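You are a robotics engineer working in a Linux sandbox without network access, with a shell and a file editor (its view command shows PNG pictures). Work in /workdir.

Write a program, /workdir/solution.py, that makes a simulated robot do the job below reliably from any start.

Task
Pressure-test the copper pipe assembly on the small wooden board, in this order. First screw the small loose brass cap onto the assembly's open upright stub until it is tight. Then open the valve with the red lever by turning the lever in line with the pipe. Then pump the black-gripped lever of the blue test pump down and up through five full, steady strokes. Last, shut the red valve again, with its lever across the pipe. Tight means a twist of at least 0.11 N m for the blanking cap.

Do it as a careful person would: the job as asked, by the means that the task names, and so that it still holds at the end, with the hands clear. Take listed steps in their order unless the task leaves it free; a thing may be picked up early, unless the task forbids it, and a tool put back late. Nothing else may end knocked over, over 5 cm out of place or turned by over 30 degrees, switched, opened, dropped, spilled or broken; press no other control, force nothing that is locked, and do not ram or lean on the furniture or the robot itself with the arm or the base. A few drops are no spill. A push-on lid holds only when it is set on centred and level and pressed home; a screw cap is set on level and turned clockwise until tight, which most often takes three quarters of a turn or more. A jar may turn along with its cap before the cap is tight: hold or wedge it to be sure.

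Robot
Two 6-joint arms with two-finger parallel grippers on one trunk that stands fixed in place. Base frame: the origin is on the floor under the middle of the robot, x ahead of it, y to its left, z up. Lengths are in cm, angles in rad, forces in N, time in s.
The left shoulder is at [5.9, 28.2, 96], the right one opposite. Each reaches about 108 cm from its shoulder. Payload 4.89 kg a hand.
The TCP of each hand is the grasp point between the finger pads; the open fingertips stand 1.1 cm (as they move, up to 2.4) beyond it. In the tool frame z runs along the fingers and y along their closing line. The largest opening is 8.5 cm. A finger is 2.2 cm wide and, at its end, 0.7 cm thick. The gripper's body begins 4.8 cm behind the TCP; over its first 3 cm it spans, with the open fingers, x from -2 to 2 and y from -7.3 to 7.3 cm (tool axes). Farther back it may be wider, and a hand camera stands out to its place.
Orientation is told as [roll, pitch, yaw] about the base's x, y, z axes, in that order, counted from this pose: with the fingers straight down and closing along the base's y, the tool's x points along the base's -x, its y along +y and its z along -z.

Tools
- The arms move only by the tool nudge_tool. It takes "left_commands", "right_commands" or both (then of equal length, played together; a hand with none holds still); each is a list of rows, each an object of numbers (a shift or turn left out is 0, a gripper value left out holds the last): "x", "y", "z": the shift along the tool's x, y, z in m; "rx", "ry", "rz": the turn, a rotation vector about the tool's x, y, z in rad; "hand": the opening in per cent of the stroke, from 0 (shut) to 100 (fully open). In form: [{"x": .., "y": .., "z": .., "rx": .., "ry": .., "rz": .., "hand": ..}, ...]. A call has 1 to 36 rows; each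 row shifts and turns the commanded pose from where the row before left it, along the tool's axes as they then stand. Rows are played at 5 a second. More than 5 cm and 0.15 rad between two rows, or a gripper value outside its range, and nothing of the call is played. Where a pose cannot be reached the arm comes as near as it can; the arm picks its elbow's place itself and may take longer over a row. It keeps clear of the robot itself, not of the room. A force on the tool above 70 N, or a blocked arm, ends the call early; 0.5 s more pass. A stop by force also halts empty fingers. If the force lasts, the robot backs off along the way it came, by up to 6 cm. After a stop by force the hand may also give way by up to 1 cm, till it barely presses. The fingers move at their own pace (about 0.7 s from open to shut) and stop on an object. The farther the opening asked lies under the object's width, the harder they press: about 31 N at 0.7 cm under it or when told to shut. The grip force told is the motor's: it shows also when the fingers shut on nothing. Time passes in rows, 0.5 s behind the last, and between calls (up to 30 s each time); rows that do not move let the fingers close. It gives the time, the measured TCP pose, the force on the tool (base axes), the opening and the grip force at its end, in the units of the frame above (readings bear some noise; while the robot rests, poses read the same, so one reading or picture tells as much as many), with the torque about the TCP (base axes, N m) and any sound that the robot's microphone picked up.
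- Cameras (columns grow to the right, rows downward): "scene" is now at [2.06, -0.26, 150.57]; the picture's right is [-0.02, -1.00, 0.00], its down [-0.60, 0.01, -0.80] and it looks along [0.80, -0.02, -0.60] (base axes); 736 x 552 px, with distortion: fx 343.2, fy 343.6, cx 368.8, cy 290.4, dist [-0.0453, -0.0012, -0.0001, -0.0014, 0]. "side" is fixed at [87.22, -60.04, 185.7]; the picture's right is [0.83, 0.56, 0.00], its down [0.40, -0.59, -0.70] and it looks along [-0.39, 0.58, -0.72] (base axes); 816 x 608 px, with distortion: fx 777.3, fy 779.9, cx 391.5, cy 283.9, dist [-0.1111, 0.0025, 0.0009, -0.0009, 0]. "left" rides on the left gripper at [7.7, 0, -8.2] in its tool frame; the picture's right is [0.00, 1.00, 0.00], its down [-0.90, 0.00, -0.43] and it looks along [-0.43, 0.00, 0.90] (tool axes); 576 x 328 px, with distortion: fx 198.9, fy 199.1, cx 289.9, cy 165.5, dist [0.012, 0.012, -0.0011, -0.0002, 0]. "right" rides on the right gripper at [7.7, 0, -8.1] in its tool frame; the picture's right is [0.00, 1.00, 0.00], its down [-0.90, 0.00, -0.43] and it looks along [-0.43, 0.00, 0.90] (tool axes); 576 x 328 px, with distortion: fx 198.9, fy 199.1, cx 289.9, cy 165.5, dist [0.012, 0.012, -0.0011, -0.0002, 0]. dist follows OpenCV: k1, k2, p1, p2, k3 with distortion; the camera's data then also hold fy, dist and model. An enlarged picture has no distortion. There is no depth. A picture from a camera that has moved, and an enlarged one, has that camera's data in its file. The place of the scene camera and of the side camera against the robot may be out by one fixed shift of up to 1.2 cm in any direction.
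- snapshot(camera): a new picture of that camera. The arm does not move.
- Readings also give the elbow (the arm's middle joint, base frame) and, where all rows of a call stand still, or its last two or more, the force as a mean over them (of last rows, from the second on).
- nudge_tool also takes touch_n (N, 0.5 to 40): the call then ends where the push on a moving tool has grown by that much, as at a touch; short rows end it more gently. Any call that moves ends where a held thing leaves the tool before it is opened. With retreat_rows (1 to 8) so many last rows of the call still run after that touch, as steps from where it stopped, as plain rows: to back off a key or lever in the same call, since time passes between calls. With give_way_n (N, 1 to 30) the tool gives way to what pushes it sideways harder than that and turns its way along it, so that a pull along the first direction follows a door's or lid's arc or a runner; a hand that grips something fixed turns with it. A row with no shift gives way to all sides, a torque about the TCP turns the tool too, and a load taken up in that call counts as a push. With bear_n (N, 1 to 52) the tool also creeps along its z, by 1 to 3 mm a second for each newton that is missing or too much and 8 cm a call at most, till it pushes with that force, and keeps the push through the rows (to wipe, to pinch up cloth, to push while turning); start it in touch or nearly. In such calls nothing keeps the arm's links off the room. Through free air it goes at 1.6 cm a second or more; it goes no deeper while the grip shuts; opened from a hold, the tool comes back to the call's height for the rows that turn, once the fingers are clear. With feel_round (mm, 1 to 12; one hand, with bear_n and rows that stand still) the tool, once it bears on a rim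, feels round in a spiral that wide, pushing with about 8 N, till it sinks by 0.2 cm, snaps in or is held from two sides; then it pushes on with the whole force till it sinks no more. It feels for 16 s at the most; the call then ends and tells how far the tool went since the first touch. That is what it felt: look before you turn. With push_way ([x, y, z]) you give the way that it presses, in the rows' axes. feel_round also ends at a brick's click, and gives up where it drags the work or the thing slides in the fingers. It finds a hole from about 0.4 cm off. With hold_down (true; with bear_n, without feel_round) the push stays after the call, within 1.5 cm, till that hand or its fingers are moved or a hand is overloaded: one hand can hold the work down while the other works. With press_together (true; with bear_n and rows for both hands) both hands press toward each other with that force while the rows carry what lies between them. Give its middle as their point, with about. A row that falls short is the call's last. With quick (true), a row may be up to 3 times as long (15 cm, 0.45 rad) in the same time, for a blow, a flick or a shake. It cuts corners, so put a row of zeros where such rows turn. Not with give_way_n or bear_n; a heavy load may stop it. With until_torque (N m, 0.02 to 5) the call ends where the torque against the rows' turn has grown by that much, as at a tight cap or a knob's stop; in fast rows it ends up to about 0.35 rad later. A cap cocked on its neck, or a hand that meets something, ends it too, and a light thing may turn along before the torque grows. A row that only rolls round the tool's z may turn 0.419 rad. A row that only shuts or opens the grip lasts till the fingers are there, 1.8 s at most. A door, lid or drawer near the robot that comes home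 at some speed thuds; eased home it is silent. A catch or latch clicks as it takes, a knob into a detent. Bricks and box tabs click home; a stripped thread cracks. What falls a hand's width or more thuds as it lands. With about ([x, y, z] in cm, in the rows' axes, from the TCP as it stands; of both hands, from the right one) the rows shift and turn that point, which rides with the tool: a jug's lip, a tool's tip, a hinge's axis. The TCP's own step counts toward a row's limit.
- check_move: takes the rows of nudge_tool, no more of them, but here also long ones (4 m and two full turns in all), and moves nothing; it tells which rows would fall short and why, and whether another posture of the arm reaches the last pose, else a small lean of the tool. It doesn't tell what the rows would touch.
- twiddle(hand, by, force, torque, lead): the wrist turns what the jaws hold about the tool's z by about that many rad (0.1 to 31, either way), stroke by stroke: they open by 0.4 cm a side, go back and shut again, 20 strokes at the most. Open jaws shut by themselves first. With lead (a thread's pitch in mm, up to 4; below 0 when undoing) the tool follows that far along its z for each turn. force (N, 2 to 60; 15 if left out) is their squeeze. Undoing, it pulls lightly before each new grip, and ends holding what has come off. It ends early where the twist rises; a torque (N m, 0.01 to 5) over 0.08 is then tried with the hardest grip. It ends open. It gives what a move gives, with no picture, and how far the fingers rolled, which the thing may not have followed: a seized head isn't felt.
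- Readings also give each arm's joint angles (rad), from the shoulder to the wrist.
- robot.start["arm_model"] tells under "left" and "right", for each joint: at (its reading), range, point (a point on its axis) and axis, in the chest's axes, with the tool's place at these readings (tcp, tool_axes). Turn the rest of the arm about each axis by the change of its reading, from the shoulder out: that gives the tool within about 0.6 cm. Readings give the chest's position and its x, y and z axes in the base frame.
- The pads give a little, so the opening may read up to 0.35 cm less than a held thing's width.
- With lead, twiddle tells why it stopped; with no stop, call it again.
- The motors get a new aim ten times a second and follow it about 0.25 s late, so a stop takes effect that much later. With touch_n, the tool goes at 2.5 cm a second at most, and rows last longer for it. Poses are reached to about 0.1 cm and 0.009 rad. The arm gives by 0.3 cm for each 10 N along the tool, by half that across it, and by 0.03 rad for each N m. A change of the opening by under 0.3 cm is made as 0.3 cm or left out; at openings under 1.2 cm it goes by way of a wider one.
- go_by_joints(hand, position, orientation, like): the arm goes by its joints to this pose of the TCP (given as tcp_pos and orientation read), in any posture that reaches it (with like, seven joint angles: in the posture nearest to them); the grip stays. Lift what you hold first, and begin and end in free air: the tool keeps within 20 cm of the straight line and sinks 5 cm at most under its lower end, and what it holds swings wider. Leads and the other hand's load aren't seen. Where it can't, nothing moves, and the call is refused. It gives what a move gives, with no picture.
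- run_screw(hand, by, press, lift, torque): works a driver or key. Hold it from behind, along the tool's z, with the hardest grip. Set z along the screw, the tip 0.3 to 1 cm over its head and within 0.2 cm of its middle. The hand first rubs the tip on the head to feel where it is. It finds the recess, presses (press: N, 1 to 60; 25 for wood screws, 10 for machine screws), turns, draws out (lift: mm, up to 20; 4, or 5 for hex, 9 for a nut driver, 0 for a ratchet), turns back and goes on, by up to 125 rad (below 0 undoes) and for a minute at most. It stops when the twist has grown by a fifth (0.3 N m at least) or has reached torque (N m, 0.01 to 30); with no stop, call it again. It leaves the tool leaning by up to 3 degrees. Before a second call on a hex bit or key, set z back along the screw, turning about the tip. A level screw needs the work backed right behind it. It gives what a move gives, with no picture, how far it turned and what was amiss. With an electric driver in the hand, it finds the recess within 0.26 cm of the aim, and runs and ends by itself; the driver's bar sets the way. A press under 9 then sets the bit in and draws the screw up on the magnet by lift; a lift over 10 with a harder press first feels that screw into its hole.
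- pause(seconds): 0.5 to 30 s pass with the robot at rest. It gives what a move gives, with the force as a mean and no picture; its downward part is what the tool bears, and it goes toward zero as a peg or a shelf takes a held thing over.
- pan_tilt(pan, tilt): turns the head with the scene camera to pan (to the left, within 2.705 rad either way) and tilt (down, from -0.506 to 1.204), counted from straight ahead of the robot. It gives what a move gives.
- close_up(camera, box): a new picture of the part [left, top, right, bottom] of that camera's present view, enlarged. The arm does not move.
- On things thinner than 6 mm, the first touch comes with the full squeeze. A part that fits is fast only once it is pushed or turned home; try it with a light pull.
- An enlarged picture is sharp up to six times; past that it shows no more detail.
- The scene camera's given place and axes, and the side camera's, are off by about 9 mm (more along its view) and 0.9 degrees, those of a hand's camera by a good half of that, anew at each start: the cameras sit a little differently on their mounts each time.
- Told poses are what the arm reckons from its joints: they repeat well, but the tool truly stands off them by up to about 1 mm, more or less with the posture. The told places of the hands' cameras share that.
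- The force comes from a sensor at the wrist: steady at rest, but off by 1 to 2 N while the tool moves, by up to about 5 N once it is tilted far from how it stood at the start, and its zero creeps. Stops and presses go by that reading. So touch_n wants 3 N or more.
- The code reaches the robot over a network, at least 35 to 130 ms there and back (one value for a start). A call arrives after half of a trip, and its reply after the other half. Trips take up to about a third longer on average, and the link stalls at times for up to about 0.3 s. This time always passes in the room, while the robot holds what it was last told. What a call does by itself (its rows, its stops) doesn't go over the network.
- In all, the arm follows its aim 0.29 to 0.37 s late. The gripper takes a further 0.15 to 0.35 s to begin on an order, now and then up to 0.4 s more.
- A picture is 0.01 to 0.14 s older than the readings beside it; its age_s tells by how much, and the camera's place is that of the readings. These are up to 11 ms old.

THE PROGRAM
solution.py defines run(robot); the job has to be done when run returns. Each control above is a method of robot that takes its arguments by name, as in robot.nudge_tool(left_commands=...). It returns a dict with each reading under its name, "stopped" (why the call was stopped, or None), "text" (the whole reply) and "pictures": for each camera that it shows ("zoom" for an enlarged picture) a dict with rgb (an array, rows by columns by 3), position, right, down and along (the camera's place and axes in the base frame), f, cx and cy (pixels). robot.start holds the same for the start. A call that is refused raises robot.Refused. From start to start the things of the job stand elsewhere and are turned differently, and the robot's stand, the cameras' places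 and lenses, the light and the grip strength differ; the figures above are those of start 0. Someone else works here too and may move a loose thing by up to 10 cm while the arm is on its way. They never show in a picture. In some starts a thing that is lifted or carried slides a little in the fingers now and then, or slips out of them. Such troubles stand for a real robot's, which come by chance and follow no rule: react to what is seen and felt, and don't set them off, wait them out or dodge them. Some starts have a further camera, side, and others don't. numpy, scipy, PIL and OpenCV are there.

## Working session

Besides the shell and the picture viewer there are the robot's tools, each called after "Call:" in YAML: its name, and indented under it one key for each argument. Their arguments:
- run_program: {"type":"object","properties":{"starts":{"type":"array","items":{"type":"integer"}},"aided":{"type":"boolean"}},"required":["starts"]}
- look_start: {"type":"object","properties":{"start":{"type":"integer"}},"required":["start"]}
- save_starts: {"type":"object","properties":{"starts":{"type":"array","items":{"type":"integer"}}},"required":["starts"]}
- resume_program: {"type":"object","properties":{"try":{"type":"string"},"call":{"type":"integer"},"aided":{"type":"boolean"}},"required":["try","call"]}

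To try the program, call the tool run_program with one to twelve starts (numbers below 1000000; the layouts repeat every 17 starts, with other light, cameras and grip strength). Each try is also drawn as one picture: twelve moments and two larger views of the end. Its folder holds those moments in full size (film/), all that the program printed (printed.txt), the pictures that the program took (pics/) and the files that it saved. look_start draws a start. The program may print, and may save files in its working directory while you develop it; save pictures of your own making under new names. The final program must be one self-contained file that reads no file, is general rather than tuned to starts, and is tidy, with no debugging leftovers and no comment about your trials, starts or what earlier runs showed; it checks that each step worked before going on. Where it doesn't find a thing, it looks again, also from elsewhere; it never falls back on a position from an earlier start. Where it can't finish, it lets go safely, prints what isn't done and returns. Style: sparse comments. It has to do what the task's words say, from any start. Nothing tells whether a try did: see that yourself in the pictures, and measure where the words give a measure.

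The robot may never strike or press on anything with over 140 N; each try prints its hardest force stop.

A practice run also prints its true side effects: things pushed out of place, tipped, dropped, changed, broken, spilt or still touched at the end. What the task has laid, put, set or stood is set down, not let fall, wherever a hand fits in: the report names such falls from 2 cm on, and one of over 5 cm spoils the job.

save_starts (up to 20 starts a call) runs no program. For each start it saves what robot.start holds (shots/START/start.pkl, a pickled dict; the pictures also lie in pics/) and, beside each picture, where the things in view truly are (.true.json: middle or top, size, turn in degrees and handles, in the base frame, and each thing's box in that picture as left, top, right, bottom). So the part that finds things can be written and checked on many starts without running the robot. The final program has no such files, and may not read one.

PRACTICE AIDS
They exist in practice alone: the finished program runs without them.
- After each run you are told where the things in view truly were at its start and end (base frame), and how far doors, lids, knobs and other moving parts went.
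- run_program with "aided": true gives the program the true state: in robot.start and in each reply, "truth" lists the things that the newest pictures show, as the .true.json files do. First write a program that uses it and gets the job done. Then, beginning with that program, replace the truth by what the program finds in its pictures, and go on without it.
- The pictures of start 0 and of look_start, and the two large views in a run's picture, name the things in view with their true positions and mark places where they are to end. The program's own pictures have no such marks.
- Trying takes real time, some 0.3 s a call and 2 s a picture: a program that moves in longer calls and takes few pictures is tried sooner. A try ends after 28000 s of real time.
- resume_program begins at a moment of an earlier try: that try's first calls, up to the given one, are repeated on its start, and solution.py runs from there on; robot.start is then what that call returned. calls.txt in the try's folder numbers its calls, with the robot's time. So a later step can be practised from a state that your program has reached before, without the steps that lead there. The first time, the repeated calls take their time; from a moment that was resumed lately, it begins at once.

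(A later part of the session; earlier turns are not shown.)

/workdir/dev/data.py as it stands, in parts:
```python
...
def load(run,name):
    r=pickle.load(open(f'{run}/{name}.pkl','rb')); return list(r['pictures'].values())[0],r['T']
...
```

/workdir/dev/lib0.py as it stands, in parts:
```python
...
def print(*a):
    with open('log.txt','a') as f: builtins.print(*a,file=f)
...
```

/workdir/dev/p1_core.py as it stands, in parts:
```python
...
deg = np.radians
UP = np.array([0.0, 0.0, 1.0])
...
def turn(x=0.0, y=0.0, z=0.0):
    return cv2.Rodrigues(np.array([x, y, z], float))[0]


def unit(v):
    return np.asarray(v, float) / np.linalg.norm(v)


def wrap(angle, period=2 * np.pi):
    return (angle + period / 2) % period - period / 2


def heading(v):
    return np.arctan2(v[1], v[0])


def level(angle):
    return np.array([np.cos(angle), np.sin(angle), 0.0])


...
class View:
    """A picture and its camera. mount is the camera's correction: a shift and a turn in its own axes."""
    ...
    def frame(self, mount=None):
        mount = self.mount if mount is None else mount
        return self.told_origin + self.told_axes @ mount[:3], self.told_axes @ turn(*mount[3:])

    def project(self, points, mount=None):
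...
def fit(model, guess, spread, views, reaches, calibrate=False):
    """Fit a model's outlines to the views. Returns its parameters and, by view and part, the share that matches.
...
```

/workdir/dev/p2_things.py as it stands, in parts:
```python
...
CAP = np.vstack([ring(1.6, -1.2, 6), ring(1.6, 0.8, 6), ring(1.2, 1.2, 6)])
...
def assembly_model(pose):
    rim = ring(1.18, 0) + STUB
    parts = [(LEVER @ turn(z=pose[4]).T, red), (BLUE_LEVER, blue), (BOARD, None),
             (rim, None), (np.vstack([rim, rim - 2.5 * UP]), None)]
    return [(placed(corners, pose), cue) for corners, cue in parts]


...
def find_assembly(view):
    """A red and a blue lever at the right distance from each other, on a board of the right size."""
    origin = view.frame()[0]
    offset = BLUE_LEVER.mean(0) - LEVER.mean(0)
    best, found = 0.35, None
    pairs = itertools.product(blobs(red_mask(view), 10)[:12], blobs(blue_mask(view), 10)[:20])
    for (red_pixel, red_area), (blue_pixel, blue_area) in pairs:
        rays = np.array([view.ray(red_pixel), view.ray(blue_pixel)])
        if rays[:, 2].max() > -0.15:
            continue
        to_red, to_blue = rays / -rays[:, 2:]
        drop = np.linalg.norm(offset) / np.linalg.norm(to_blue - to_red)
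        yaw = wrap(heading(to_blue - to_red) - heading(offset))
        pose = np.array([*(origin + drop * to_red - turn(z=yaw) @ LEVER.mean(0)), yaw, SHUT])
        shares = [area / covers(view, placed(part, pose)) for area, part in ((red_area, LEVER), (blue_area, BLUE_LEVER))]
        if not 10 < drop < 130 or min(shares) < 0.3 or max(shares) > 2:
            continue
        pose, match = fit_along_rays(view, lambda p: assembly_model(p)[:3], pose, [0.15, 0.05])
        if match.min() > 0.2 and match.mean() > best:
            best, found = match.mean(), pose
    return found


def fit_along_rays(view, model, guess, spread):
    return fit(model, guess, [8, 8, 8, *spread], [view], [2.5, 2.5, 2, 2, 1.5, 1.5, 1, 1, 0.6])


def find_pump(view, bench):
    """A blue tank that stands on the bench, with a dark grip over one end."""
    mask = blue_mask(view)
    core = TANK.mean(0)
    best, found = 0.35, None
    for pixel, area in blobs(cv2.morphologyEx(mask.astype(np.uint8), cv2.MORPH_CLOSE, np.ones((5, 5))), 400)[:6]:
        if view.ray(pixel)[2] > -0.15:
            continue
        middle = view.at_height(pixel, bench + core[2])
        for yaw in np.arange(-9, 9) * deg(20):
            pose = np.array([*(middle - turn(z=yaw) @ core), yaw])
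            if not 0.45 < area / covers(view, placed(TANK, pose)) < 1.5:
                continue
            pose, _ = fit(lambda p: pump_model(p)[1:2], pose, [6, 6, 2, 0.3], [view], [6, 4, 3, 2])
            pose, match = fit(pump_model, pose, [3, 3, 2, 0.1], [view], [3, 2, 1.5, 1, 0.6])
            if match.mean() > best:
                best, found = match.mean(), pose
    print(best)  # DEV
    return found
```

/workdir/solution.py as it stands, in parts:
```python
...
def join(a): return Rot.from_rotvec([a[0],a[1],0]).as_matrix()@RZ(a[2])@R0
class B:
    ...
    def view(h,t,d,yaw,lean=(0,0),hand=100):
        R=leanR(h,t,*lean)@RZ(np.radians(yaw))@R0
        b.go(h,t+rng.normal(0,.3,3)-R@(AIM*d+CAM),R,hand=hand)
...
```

```bash
cd /workdir; cut -c1-230 runs/010_start3/log.txt | head -70; python -c "
import pickle;s=pickle.load(open('shots/0/start.pkl','rb'));print({k:v for k,v in s.items() if k not in('pictures','text','arm_model')}); print(s['arm_model']['left'])"
```

```text
      cap 0.0 [66.0, 5.0, 91.2] 180.0 0 rel [-14.75 -23.18  31.75]
2.3 left [ 70.93   9.92 120.26] [70.9, 9.94, 120.36] [-0.063, -0.159, 0.007] F [-0.1, 0.1, 0.0] T [0.0, -0.06, 0.0] w 8.51 0.1 stop  
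3.8 left [ 71.84  11.44 113.43] [71.79, 11.48, 113.48] [-0.201, -0.487, 0.05] F [0.7, 0.1, 0.2] T [-0.04, 0.04, -0.05] w 8.51 0.1 stop  
6.3 left [ 74.68   7.59 114.86] [74.65, 7.58, 114.82] [0.166, -0.199, -1.066] F [-0.1, 0.6, -0.1] T [-0.1, -0.04, -0.01] w 8.51 0.0 stop  
10.4 left [ 73.29  11.64 113.28] [73.28, 11.7, 113.29] [-0.344, -0.052, 1.056] F [0.4, 0.0, 0.1] T [-0.02, 0.04, 0.01] w 8.51 0.2 stop  
12.2 left [ 80.  19. 107.] [79.99, 19.06, 107.0] [-0.002, -0.002, 1.569] F [0.0, -0.1, 0.3] T [0.01, -0.04, -0.01] w 8.51 0.0 stop  
17.9 left [ 80.  19. 107.] [80.06, 19.0, 107.04] [-0.003, -0.002, -1.573] F [0.1, 0.0, 0.0] T [0.0, 0.01, 0.0] w 8.51 0.1 stop  
21.2 left [ 72.  11. 110.] [71.98, 11.03, 109.99] [0.003, 0.002, 0.002] F [0.2, 0.2, 0.1] T [-0.02, 0.0, 0.0] w 8.51 0.0 stop  
22.9 left [ 66.    5.  105.2] [66.02, 5.02, 105.19] [0.005, 0.0, 0.524] F [-0.4, 0.1, 0.6] T [-0.01, -0.07, -0.01] w 8.51 0.0 stop  
24.7 left [66.   5.  97.2] [66.02, 4.99, 97.23] [-0.002, 0.005, 0.522] F [0.2, -0.2, 0.4] T [0.03, 0.01, 0.01] w 5.52 0.1 stop  
26.0 left [66.   5.  92.8] [66.02, 4.99, 92.78] [-0.002, 0.005, 0.522] F [0.0, -0.2, 0.8] T [0.01, -0.02, 0.02] w 5.52 0.1 stop  
28.2 left None [66.02, 4.99, 92.8] [-0.002, 0.005, 0.522] F [-0.6, -0.2, 0.6] T [0.04, -0.12, 0.02] w 2.76 20.3 stop  
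29.1 left [66.   5.  94.8] [66.0, 5.02, 94.75] [-0.002, 0.005, 0.522] F [-0.1, 0.2, -0.6] T [-0.04, -0.04, -0.01] w 2.76 21.4 stop  
      cap 29.1 [66.0, 5.0, 93.2] 180.0 0 rel [ 0.   -0.01  1.55]
31.2 left [66.  19.  94.8] [66.02, 19.03, 94.78] [0.002, 0.0, 0.52] F [-0.1, -0.1, -0.1] T [0.02, -0.04, 0.0] w 2.76 20.0 stop  
      cap 31.2 [66.0, 19.0, 93.2] 180.0 0 rel [ 0.03 -0.02  1.58]
33.1 left [ 66.  19. 106.] [66.02, 19.03, 106.0] [0.002, 0.0, 0.52] F [-0.1, 0.5, -1.0] T [-0.08, -0.04, 0.0] w 2.76 21.0 stop  
      cap 33.1 [66.0, 19.0, 104.2] 180.0 0 rel [ 0.03 -0.02  1.8 ]
35.4 left [ 80.  19. 106.] [80.0, 19.01, 105.98] [0.002, 0.0, 0.52] F [-0.6, 0.2, -0.6] T [-0.04, -0.1, 0.01] w 2.76 20.9 stop  
      cap 35.4 [80.0, 19.0, 104.2] 180.0 0 rel [ 0.   -0.01  1.78]
38.6 left [ 80.  19. 106.] [80.05, 18.97, 105.95] [0.003, 0.0, 2.094] F [-0.4, 0.2, -0.4] T [-0.05, -0.09, -0.01] w 2.76 21.0 stop  
      cap 38.6 [80.1, 19.0, 104.1] -90.0 0 rel [-0.   -0.06  1.85]
39.6 left [ 79.95  18.97 106.  ] [79.96, 18.98, 106.01] [0.003, 0.0, 2.093] F [0.0, -0.3, -0.2] T [0.04, -0.02, 0.0] w 2.76 20.8 stop  
41.8 left [ 79.95  18.97 102.  ] [80.0, 18.99, 104.49] [0.003, 0.0, 2.093] F [0.2, 0.5, 1.1] T [-0.05, -0.05, 0.02] w 2.76 20.6 stop stopped in row 8 (left hand): the force on the tool changed  
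      cap 41.8 [80.0, 19.0, 102.6] -90.0 0 rel [-0.01 -0.01  1.89]
46.5 left None [79.99, 18.95, 104.23] [0.004, 0.0, -2.095] F [-0.2, 0.7, 5.6] T [-0.06, 0.09, 0.04] w 2.76 20.7 stop  
      cap 46.5 [80.0, 19.0, 102.4] 30.0 0 rel [ 0.05 -0.02  1.83]
56.1 left None [79.97, 18.97, 103.97] [0.001, -0.002, -0.035] F [-0.2, 0.6, -0.2] T [-0.01, -0.08, 0.07] w 2.81 20.8 stop stopped in row 12 (left hand): the torque grew by the amount 
      cap 56.1 [80.0, 19.0, 102.2] -90.0 0 rel [-0.03  0.03  1.77]
58.6 left [ 80.  19. 109.] [79.94, 18.97, 108.93] [0.001, -0.002, -0.035] F [-0.2, 0.5, 0.1] T [-0.07, -0.05, 0.0] w 4.71 0.0 stop  
59.5 left [ 80.  19. 109.] [79.93, 18.97, 108.97] [0.002, -0.002, 0.002] F [-0.2, 0.1, -0.2] T [-0.01, -0.04, 0.0] w 4.71 0.2 stop  
61.5 left [ 73.88  -1.44 105.77] [73.91, -1.46, 105.65] [-0.092, -0.184, 0.012] F [0.5, 0.4, 0.0] T [-0.07, 0.06, -0.02] w 2.53 0.0 stop  
62.8 left [75.  -2.  99.9] [74.98, -2.06, 100.0] [-0.094, -0.19, 0.002] F [-0.2, 0.1, 0.3] T [0.0, -0.05, 0.0] w 2.53 0.1 stop  
66.5 left None [79.53, -6.97, 100.02] [-0.196, 0.064, 1.42] F [-5.6, 2.5, 0.4] T [0.09, 0.1, 0.05] w 2.65 2.2 stop  
68.8 left None [80.1, -7.03, 99.96] [-0.18, 0.101, 1.589] F [-3.6, 1.2, 0.0] T [0.07, 0.06, -0.04] w 2.6 2.0 stop stopped in row 9 (left hand): the force on the tool changed  
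69.7 left [80.  -7.  99.9] [80.06, -7.06, 99.95] [-0.19, 0.094, 1.579] F [-1.0, 0.0, 0.3] T [-0.02, 0.02, 0.0] w 2.55 0.4 stop  
70.8 left [ 78.88  -6.44 105.77] [78.95, -6.46, 105.73] [-0.192, 0.094, 1.579] F [-0.1, -0.1, 0.1] T [0.03, -0.02, 0.01] w 2.53 0.1 stop  
valve 90.0
74.1 left [ 55  28 120] [54.41, 27.57, 119.77] [-0.002, -0.009, 0.014] F [-0.1, -0.1, -0.2] T [0.03, -0.03, 0.01] w 2.53 0.1 stop  
76.8 right [ 66.27 -35.   142.79] [66.33, -34.97, 142.73] [-0.005, -0.433, 0.005] F [0.4, 0.4, 0.2] T [-0.07, 0.07, -0.04] w 8.51 0.0 stop  
79.1 right [ 67.3  -30.51 138.14] [67.32, -30.51, 138.16] [0.183, -0.585, -0.929] F [-0.6, -0.4, 0.2] T [0.07, -0.08, 0.07] w 8.51 0.0 stop  
82.9 right [ 68.07 -38.85 138.34] [68.07, -38.83, 138.37] [-0.179, -0.588, 0.93] F [1.4, 0.9, 1.0] T [-0.15, 0.24, 0.0] w 8.51 0.2 stop  
85.2 right [ 67.28 -35.   132.39] [67.25, -34.99, 132.42] [0.0, -0.174, 0.004] F [-0.2, -0.6, 0.4] T [0.09, -0.03, 0.01] w 6.83 0.0 stop  
86.7 right [ 68.5 -35.  125.5] [68.52, -34.94, 125.45] [0.0, -0.171, -0.005] F [0.2, 0.2, 0.4] T [-0.02, 0.03, -0.01] w 6.83 0.1 stop  
88.5 right None [68.53, -35.03, 125.45] [-0.002, -0.171, -0.005] F [-0.1, -2.8, 1.0] T [0.01, 0.13, -0.06] w 2.69 20.3 stop  
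91.6 right None [66.59, -35.01, 109.11] [0.0, -0.714, -0.002] F [0.6, -4.1, 5.5] T [0.12, 0.1, -0.02] w 2.69 20.6 stop  thud
94.7 right None [68.5, -35.04, 125.46] [0.0, -0.173, -0.002] F [-2.8, -2.8, 0.4] T [0.07, 0.15, 0.14] w 2.69 20.9 stop  
98.6 right None [66.54, -35.02, 109.07] [-0.002, -0.714, 0.0] F [0.6, -2.8, 5.3] T [-0.27, 0.1, -0.21] w 2.69 20.7 stop  thud
102.5 right None [68.48, -35.0, 125.45] [0.0, -0.174, 0.0] F [-2.5, -2.7, 1.0] T [0.13, 0.12, 0.07] w 2.69 20.4 stop  
107.1 right None [66.51, -35.0, 109.09] [-0.003, -0.712, 0.0] F [-1.4, -3.1, 5.8] T [-0.06, 0.11, -0.18] w 2.69 20.5 stop  thud
111.8 right None [68.44, -35.01, 125.46] [0.0, -0.175, -0.002] F [-4.5, -3.1, 1.5] T [0.21, 0.06, -0.05] w 2.69 20.6 stop  
117.5 right None [66.48, -35.0, 109.07] [-0.004, -0.709, 0.0] F [-1.4, -3.1, 5.5] T [-0.08, 0.01, 0.05] w 2.69 20.8 stop  thud
123.2 right None [68.4, -35.01, 125.45] [0.0, -0.174, -0.001] F [-6.7, -2.2, 0.8] T [-0.19, -0.04, 0.06] w 2.69 20.5 stop  
129.8 right None [66.46, -35.02, 109.07] [-0.002, -0.712, 0.0] F [-4.1, -2.3, 6.0] T [-0.16, 0.19, -0.1] w 2.69 21.2 stop  thud
136.5 right None [68.39, -35.01, 125.43] [0.002, -0.173, -0.002] F [-5.5, -2.8, 2.1] T [0.18, 0.06, 0.01] w 2.69 20.6 stop  
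139.5 right [ 67.28 -35.   132.39] [67.32, -34.98, 132.37] [0.0, -0.177, -0.002] F [0.3, -0.1, -0.3] T [0.02, 0.02, -0.01] w 6.81 0.1 stop  
141.7 right [ 45 -28 140] [45.1, -27.91, 139.94] [-0.005, -0.005, -0.002] F [0.3, -0.2, 0.2] T [0.04, 0.06, -0.02] w 6.81 0.0 stop  
145.0 left [ 78.88  -6.44 105.77] [78.93, -6.52, 105.78] [-0.195, 0.098, 1.579] F [-0.6, 0.4, 0.1] T [-0.05, -0.11, -0.02] w 2.53 0.1 stop  
146.3 left [80.  -7.  99.9] [80.03, -6.94, 99.93] [-0.188, 0.091, 1.562] F [-0.2, 0.1, 0.0] T [-0.01, -0.05, 0.0] w 2.53 0.1 stop  
150.2 left None [74.98, -2.33, 100.06] [-0.12, -0.169, 0.147] F [0.5, -4.7, 0.8] T [-0.02, -0.02, 0.05] w 2.65 2.3 stop  
153.1 left None [75.02, -1.47, 100.02] [-0.087, -0.195, -0.07] F [0.0, -2.3, 0.4] T [-0.01, -0.03, 0.04] w 2.55 0.9 stop stopped in row 12 (left hand): the force on the tool changed 
153.9 left [75.  -2.  99.9] [74.97, -1.85, 99.92] [-0.094, -0.185, 0.006] F [0.1, 0.0, 0.3] T [0.01, -0.01, 0.01] w 2.53 0.1 stop  
155.0 left [ 73.88  -1.44 105.77] [73.9, -1.31, 105.7] [-0.096, -0.185, 0.006] F [0.0, 0.2, 0.0] T [-0.03, -0.01, -0.01] w 2.53 0.0 stop  
valve -0.0
157.7 left [ 55  28 120] [55.11, 28.1, 120.01] [-0.002, 0.0, -0.005] F [0.2, 0.0, -0.2] T [0.0, 0.01, 0.0] w 2.53 0.0 stop  
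{'stopped': None, 'clock': 0.0, 'left_tcp_pos': [51.31, 28.17, 122.92], 'left_orientation': [0.0, 0.0, 0.0], 'left_ft_force': [0.0, 0.0, 0.0], 'left_ft_torque': [0.0, 0.0, 0.0], 'left_gripper_width': 8.53, 'left_finger_force': 0.0, 'left_joint angles': [0.009, -0.066, 0.0, 1.412, 1.346, 1.571, 0.009], 'left_elbow': [3.2, 41.31, 138.4], 'right_tcp_pos': [33.97, -18.6, 147.58], 'right_orientation': [0.0, 0.002, -0.002], 'right_ft_force': [0.0, 0.0, 0.0], 'right_ft_torque': [0.0, 0.0, 0.0], 'right_gripper_width': 8.53, 'right_finger_force': 0.0, 'right_joint angles': [0.321, 0.084, 0.0, 0.466, 0.546, 1.571, 0.321], 'right_elbow': [9.09, -40.19, 138.4], 'chest position': [0.01, 0.0, 96.0], 'chest axes': [[1.0, -0.0004, 0.0], [0.0004, 1.0, 0.0], [0.0, 0.0, 1.0]], 'head pan, tilt': [-0.024, 0.648]}
{'at': [0.00855, -0.0658, 0.0, 1.41215, 1.346, 1.57045, 0.0089], 'range': [[-2.96706, 2.96706], [-1.65806, 1.95477], [0.0, 0.0], [0.03491, 2.86234], [-1.15192, 4.76475], [-2.96706, 2.96706], [-3.05433, 3.05433]], 'point': [[6.0, 42.0, 0.0], [5.88, 28.2, 0.0], [5.88, 28.2, 0.0], [3.2, 41.32, 42.41], [41.41, 41.0, 51.14], [41.3, 28.3, 51.14], [51.3, 28.21, 41.13]], 'axis': [[0.0, 0.0, -1.0], [0.0086, 1.0, 0.0], [0.0, 0.0, 0.0], [0.0086, 1.0, 0.0], [-0.0086, -1.0, 0.0], [1.0, -0.0086, -0.0002], [0.0002, 0.0003, 1.0]], 'slides': [False, False, False, False, False, False, False], 'tcp': [51.3, 28.2, 26.93], 'tool_axes': [[-1.0, -0.0002, 0.0002], [-0.0002, 1.0, -0.0003], [-0.0002, -0.0003, -1.0]]}
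```

```bash
cd /workdir/dev; python - <<'E'
s=open('p2_things.py').read()
s=s.replace('''        pose, match = fit_along_rays(view, lambda p: assembly_model(p)[:3], pose, [0.15, 0.05])
''','''        pose, match = fit(lambda p: assembly_model(p)[:3], pose, [8, 8, 8, 0.15, 0.05], [view],
                          [2.5, 2.5, 2, 2, 1.5, 1.5, 1, 1, 0.6])
''')
a=s.index('def fit_along_rays'); b=s.index('def find_pump')
s=s[:a]+s[b:]
s=s.replace('0.45 < area','0.25 < area').replace("    print(best)  # DEV\n","")
s+='''

def brass_mask(view):
    r, g, b = np.moveaxis(np.log(view.rgb + 4), -1, 0)
    yellow = g - b - 0.7 * (r - g)
    wood = np.median(yellow[(r - b > 0.45) & (r - g < 0.6)]) if np.any((r - b > 0.45) & (r - g < 0.6)) else 0.2
    mask = ((yellow > wood + 0.2) & (r > g)).astype(np.uint8)
    return cv2.morphologyEx(mask, cv2.MORPH_CLOSE, np.ones((3, 3)))


def fit_cap(view, middle, axes, spread, reaches):
    """Fit the cap from a guess. Returns the share of its edges that match, its middle and its axes."""
    from_above = axes[:, 2] @ (view.frame()[0] - middle) > 1.2
    subsets = (CAP, CAP[6:], CAP[12:]) if from_above else (CAP, CAP[:12], CAP[:6])

    def model(x):
        return [(corners @ (turn(*x[3:]) @ axes).T + x[:3], None) for corners in subsets]

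    x, match = fit(model, np.concatenate([middle, np.zeros(3)]), spread, [view], reaches)
    return match.mean(), x[:3], turn(*x[3:]) @ axes
'''
open('p2_things.py','w').write(s)
E
cat > p3_robot.py <<'E'
from p2_things import *  # DEV


# ---------------------------------------------------------------- the robot

DOWN = np.diag([-1.0, 1.0, -1.0])
CAMERA_PLACE = np.array([7.7, 0.0, -8.15])
CAMERA_SIGHT = unit([-0.22, 0.0, 0.975])


class Failure(Exception):
    pass


def need(condition, reason):
    if not condition:
        raise Failure(reason)


def attitude(yaw, lean=0.0, toward=0.0):
    """Tool axes: the fingers down and turned by yaw, then the wrist leant toward a heading."""
    return turn(*np.cross(UP, level(toward)) * lean) @ turn(z=yaw) @ DOWN


def leaning(axis):
    """The shortest turn from upright to an axis, as a rotation vector."""
    normal = np.cross(UP, axis)
    size = np.linalg.norm(normal)
    return normal * np.arctan2(size, axis[2]) / max(size, 1e-9)


def swung(position, axes, centre, spin):
    rotation = turn(*spin)
    return centre + rotation @ (position - centre), rotation @ axes


class Camera:
    def __init__(self, robot, name):
        self.robot, self.name, self.mount = robot, name, np.zeros(6)

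    def photo(self):
        return View(self.robot.snapshot(camera=self.name)["pictures"][self.name], self.mount)

    def zoom(self, points, photo=None):
        """An enlarged picture that takes in the points."""
        photo = photo or self.photo()
        pixels = photo.project(points)
        size = photo.size * np.clip(1.15 * np.max(np.ptp(pixels, axis=0) / photo.size), 1 / 6, 1)
        corner = np.clip((pixels.min(0) + pixels.max(0) - size) / 2, 0, photo.size - size)
        reply = self.robot.close_up(camera=self.name, box=[int(v) for v in (*corner, *(corner + size))])
        return View(reply["pictures"]["zoom"], self.mount)


class Arm:
    """An arm's readings, and the pose it was last told (aim), from which its rows count."""

    def __init__(self, robot, side):
        self.robot, self.side = robot, side
        self.sign = 1 if side == "left" else -1
        self.shoulder = np.array([5.9, 28.2 * self.sign, 96.0])
        self.camera = Camera(robot, side)
        self.read(robot.start)
        self.aim, self.aim_axes = self.position, self.axes

    def read(self, reply):
        self.position, self.force, self.torque, angles, self.width = (
            np.array(reply[f"{self.side}_{name}"], float)
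            for name in ("tcp_pos", "ft_force", "ft_torque", "orientation", "gripper_width"))
        self.axes = Rotation.from_euler("xyz", angles).as_matrix() @ DOWN
        log(reply["clock"], self.side, self.position, angles, "F", self.force, "T", self.torque, "w", self.width, (reply["stopped"] or "")[:70], reply.get("heard", ""), [k for k in reply if "reach" in k])  # DEV

    def feel(self):
        self.read(self.robot.pause(seconds=0.5))

    def settle(self):
        self.feel()
        self.aim, self.aim_axes = self.position, self.axes

    def bearing(self, point):
        return heading(point - self.shoulder)

    def lean_and_yaw(self, position, axes):
        lean = leaning(-axes[:, 2])
        bearing = self.bearing(position)
        return np.array([*lean[:2], bearing + wrap(heading(turn(*-lean) @ -axes[:, 0]) - bearing)])

    def path(self, waypoints, step=4.0):
        """Straight legs from the aim through the waypoints; the wrist rolls the way that keeps it in its range."""
        poses, last = [], (self.aim, self.aim_axes)
        for position, axes in waypoints:
            start, shift = self.lean_and_yaw(*last), position - last[0]
            change = self.lean_and_yaw(position, axes) - start
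            count = int(np.ceil(max(np.linalg.norm(shift) / step, np.linalg.norm(change) / 0.13, 1)))
            for share in np.arange(1, count + 1) / count:
                x, y, yaw = start + share * change
                poses.append((last[0] + share * shift, turn(x, y) @ attitude(yaw)))
            last = position, axes
        return poses

    def rows(self, poses, **extra):
        rows = []
        for (start, start_axes), (end, end_axes) in zip([(self.aim, self.aim_axes)] + poses, poses):
            values = [*(end - start) @ start_axes / 100, *Rotation.from_matrix(start_axes.T @ end_axes).as_rotvec()]
            rows.append(dict(zip(("x", "y", "z", "rx", "ry", "rz"), map(float, values)), **extra))
        return rows

    def play(self, poses, hand=None, **options):
        """Go through the poses. False if the call was stopped or fell short."""
        for first in range(0, len(poses), 36):
            part = poses[first:first + 36]
            rows = self.rows(part) if hand is None else self.rows(part, hand=hand)
            reply = self.robot.nudge_tool(**{f"{self.side}_commands": rows}, **options)
            self.read(reply)
            self.aim, self.aim_axes = part[-1]
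            if reply["stopped"] or any("out of reach" in key for key in reply):
                self.settle()
                return False
        return True

    def move(self, position, axes=None, step=4.0, **options):
        return self.play(self.path([(position, self.aim_axes if axes is None else axes)], step), **options)

    def travel(self, position, axes, hand=None):
        """Go to a pose in free air, rising first if it lies higher."""
        rise = max(position[2] - self.aim[2], 0)
        arrived = self.play(self.path([(self.aim + rise * UP, self.aim_axes), (position, axes)]), hand)
        if arrived:
            self.settle()
        return arrived

    def back_off(self, distance):
        return self.move(self.aim - distance * self.aim_axes[:, 2])

    def grip(self, opening):
        self.play([(self.aim, self.aim_axes)], hand=opening)

    def reaches(self, *waypoints):
        poses = self.path(waypoints, step=15.0)
        poses = poses[::-max(2, len(poses) // 30 + 1)][::-1]
        reply = self.robot.check_move(**{f"{self.side}_commands": self.rows(poses)})
        return not any("fall short" in key for key in reply)

    def face(self, target, distance, yaw=0.0, lean=deg(10), swing=0.0):
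        """Bring the camera to a distance from a target. Yaw and the lean's swing count from the arm's bearing."""
        bearing = self.bearing(target)
        axes = attitude(bearing + yaw, lean, bearing + np.pi + swing)
        return self.travel(target - axes @ (CAMERA_PLACE + distance * CAMERA_SIGHT), axes, hand=100)

    def park(self):
        position = self.shoulder + [38, 6 * self.sign, 40]
        self.play(self.path([(position, attitude(0.0))]))
E
cat > build.py <<'E'
import sys,re
mode=sys.argv[1]; parts=['p1_core.py','p2_things.py','p3_robot.py','p4_job.py']
out=[]
for p in parts:
    for l in open(p):
        if l.rstrip().endswith('# DEV') and (mode=='final' or l.startswith('from p')): continue
        out.append(l)
s=''.join(out)
if mode!='final':
    s+='\n\n'+open('devlog.py').read()
    for x in sys.argv[2:]: s+='\n\n'+open(x).read()
open('../solution.py','w').write(s)
E
cat > devlog.py <<'E'
def log(*a):
    with open('log.txt', 'a') as f, np.printoptions(precision=2, suppress=True, linewidth=250):
        print(*[round(float(x), 3) if isinstance(x, (float, np.floating)) else x for x in a], file=f)
E
```

```text
(no output)
```

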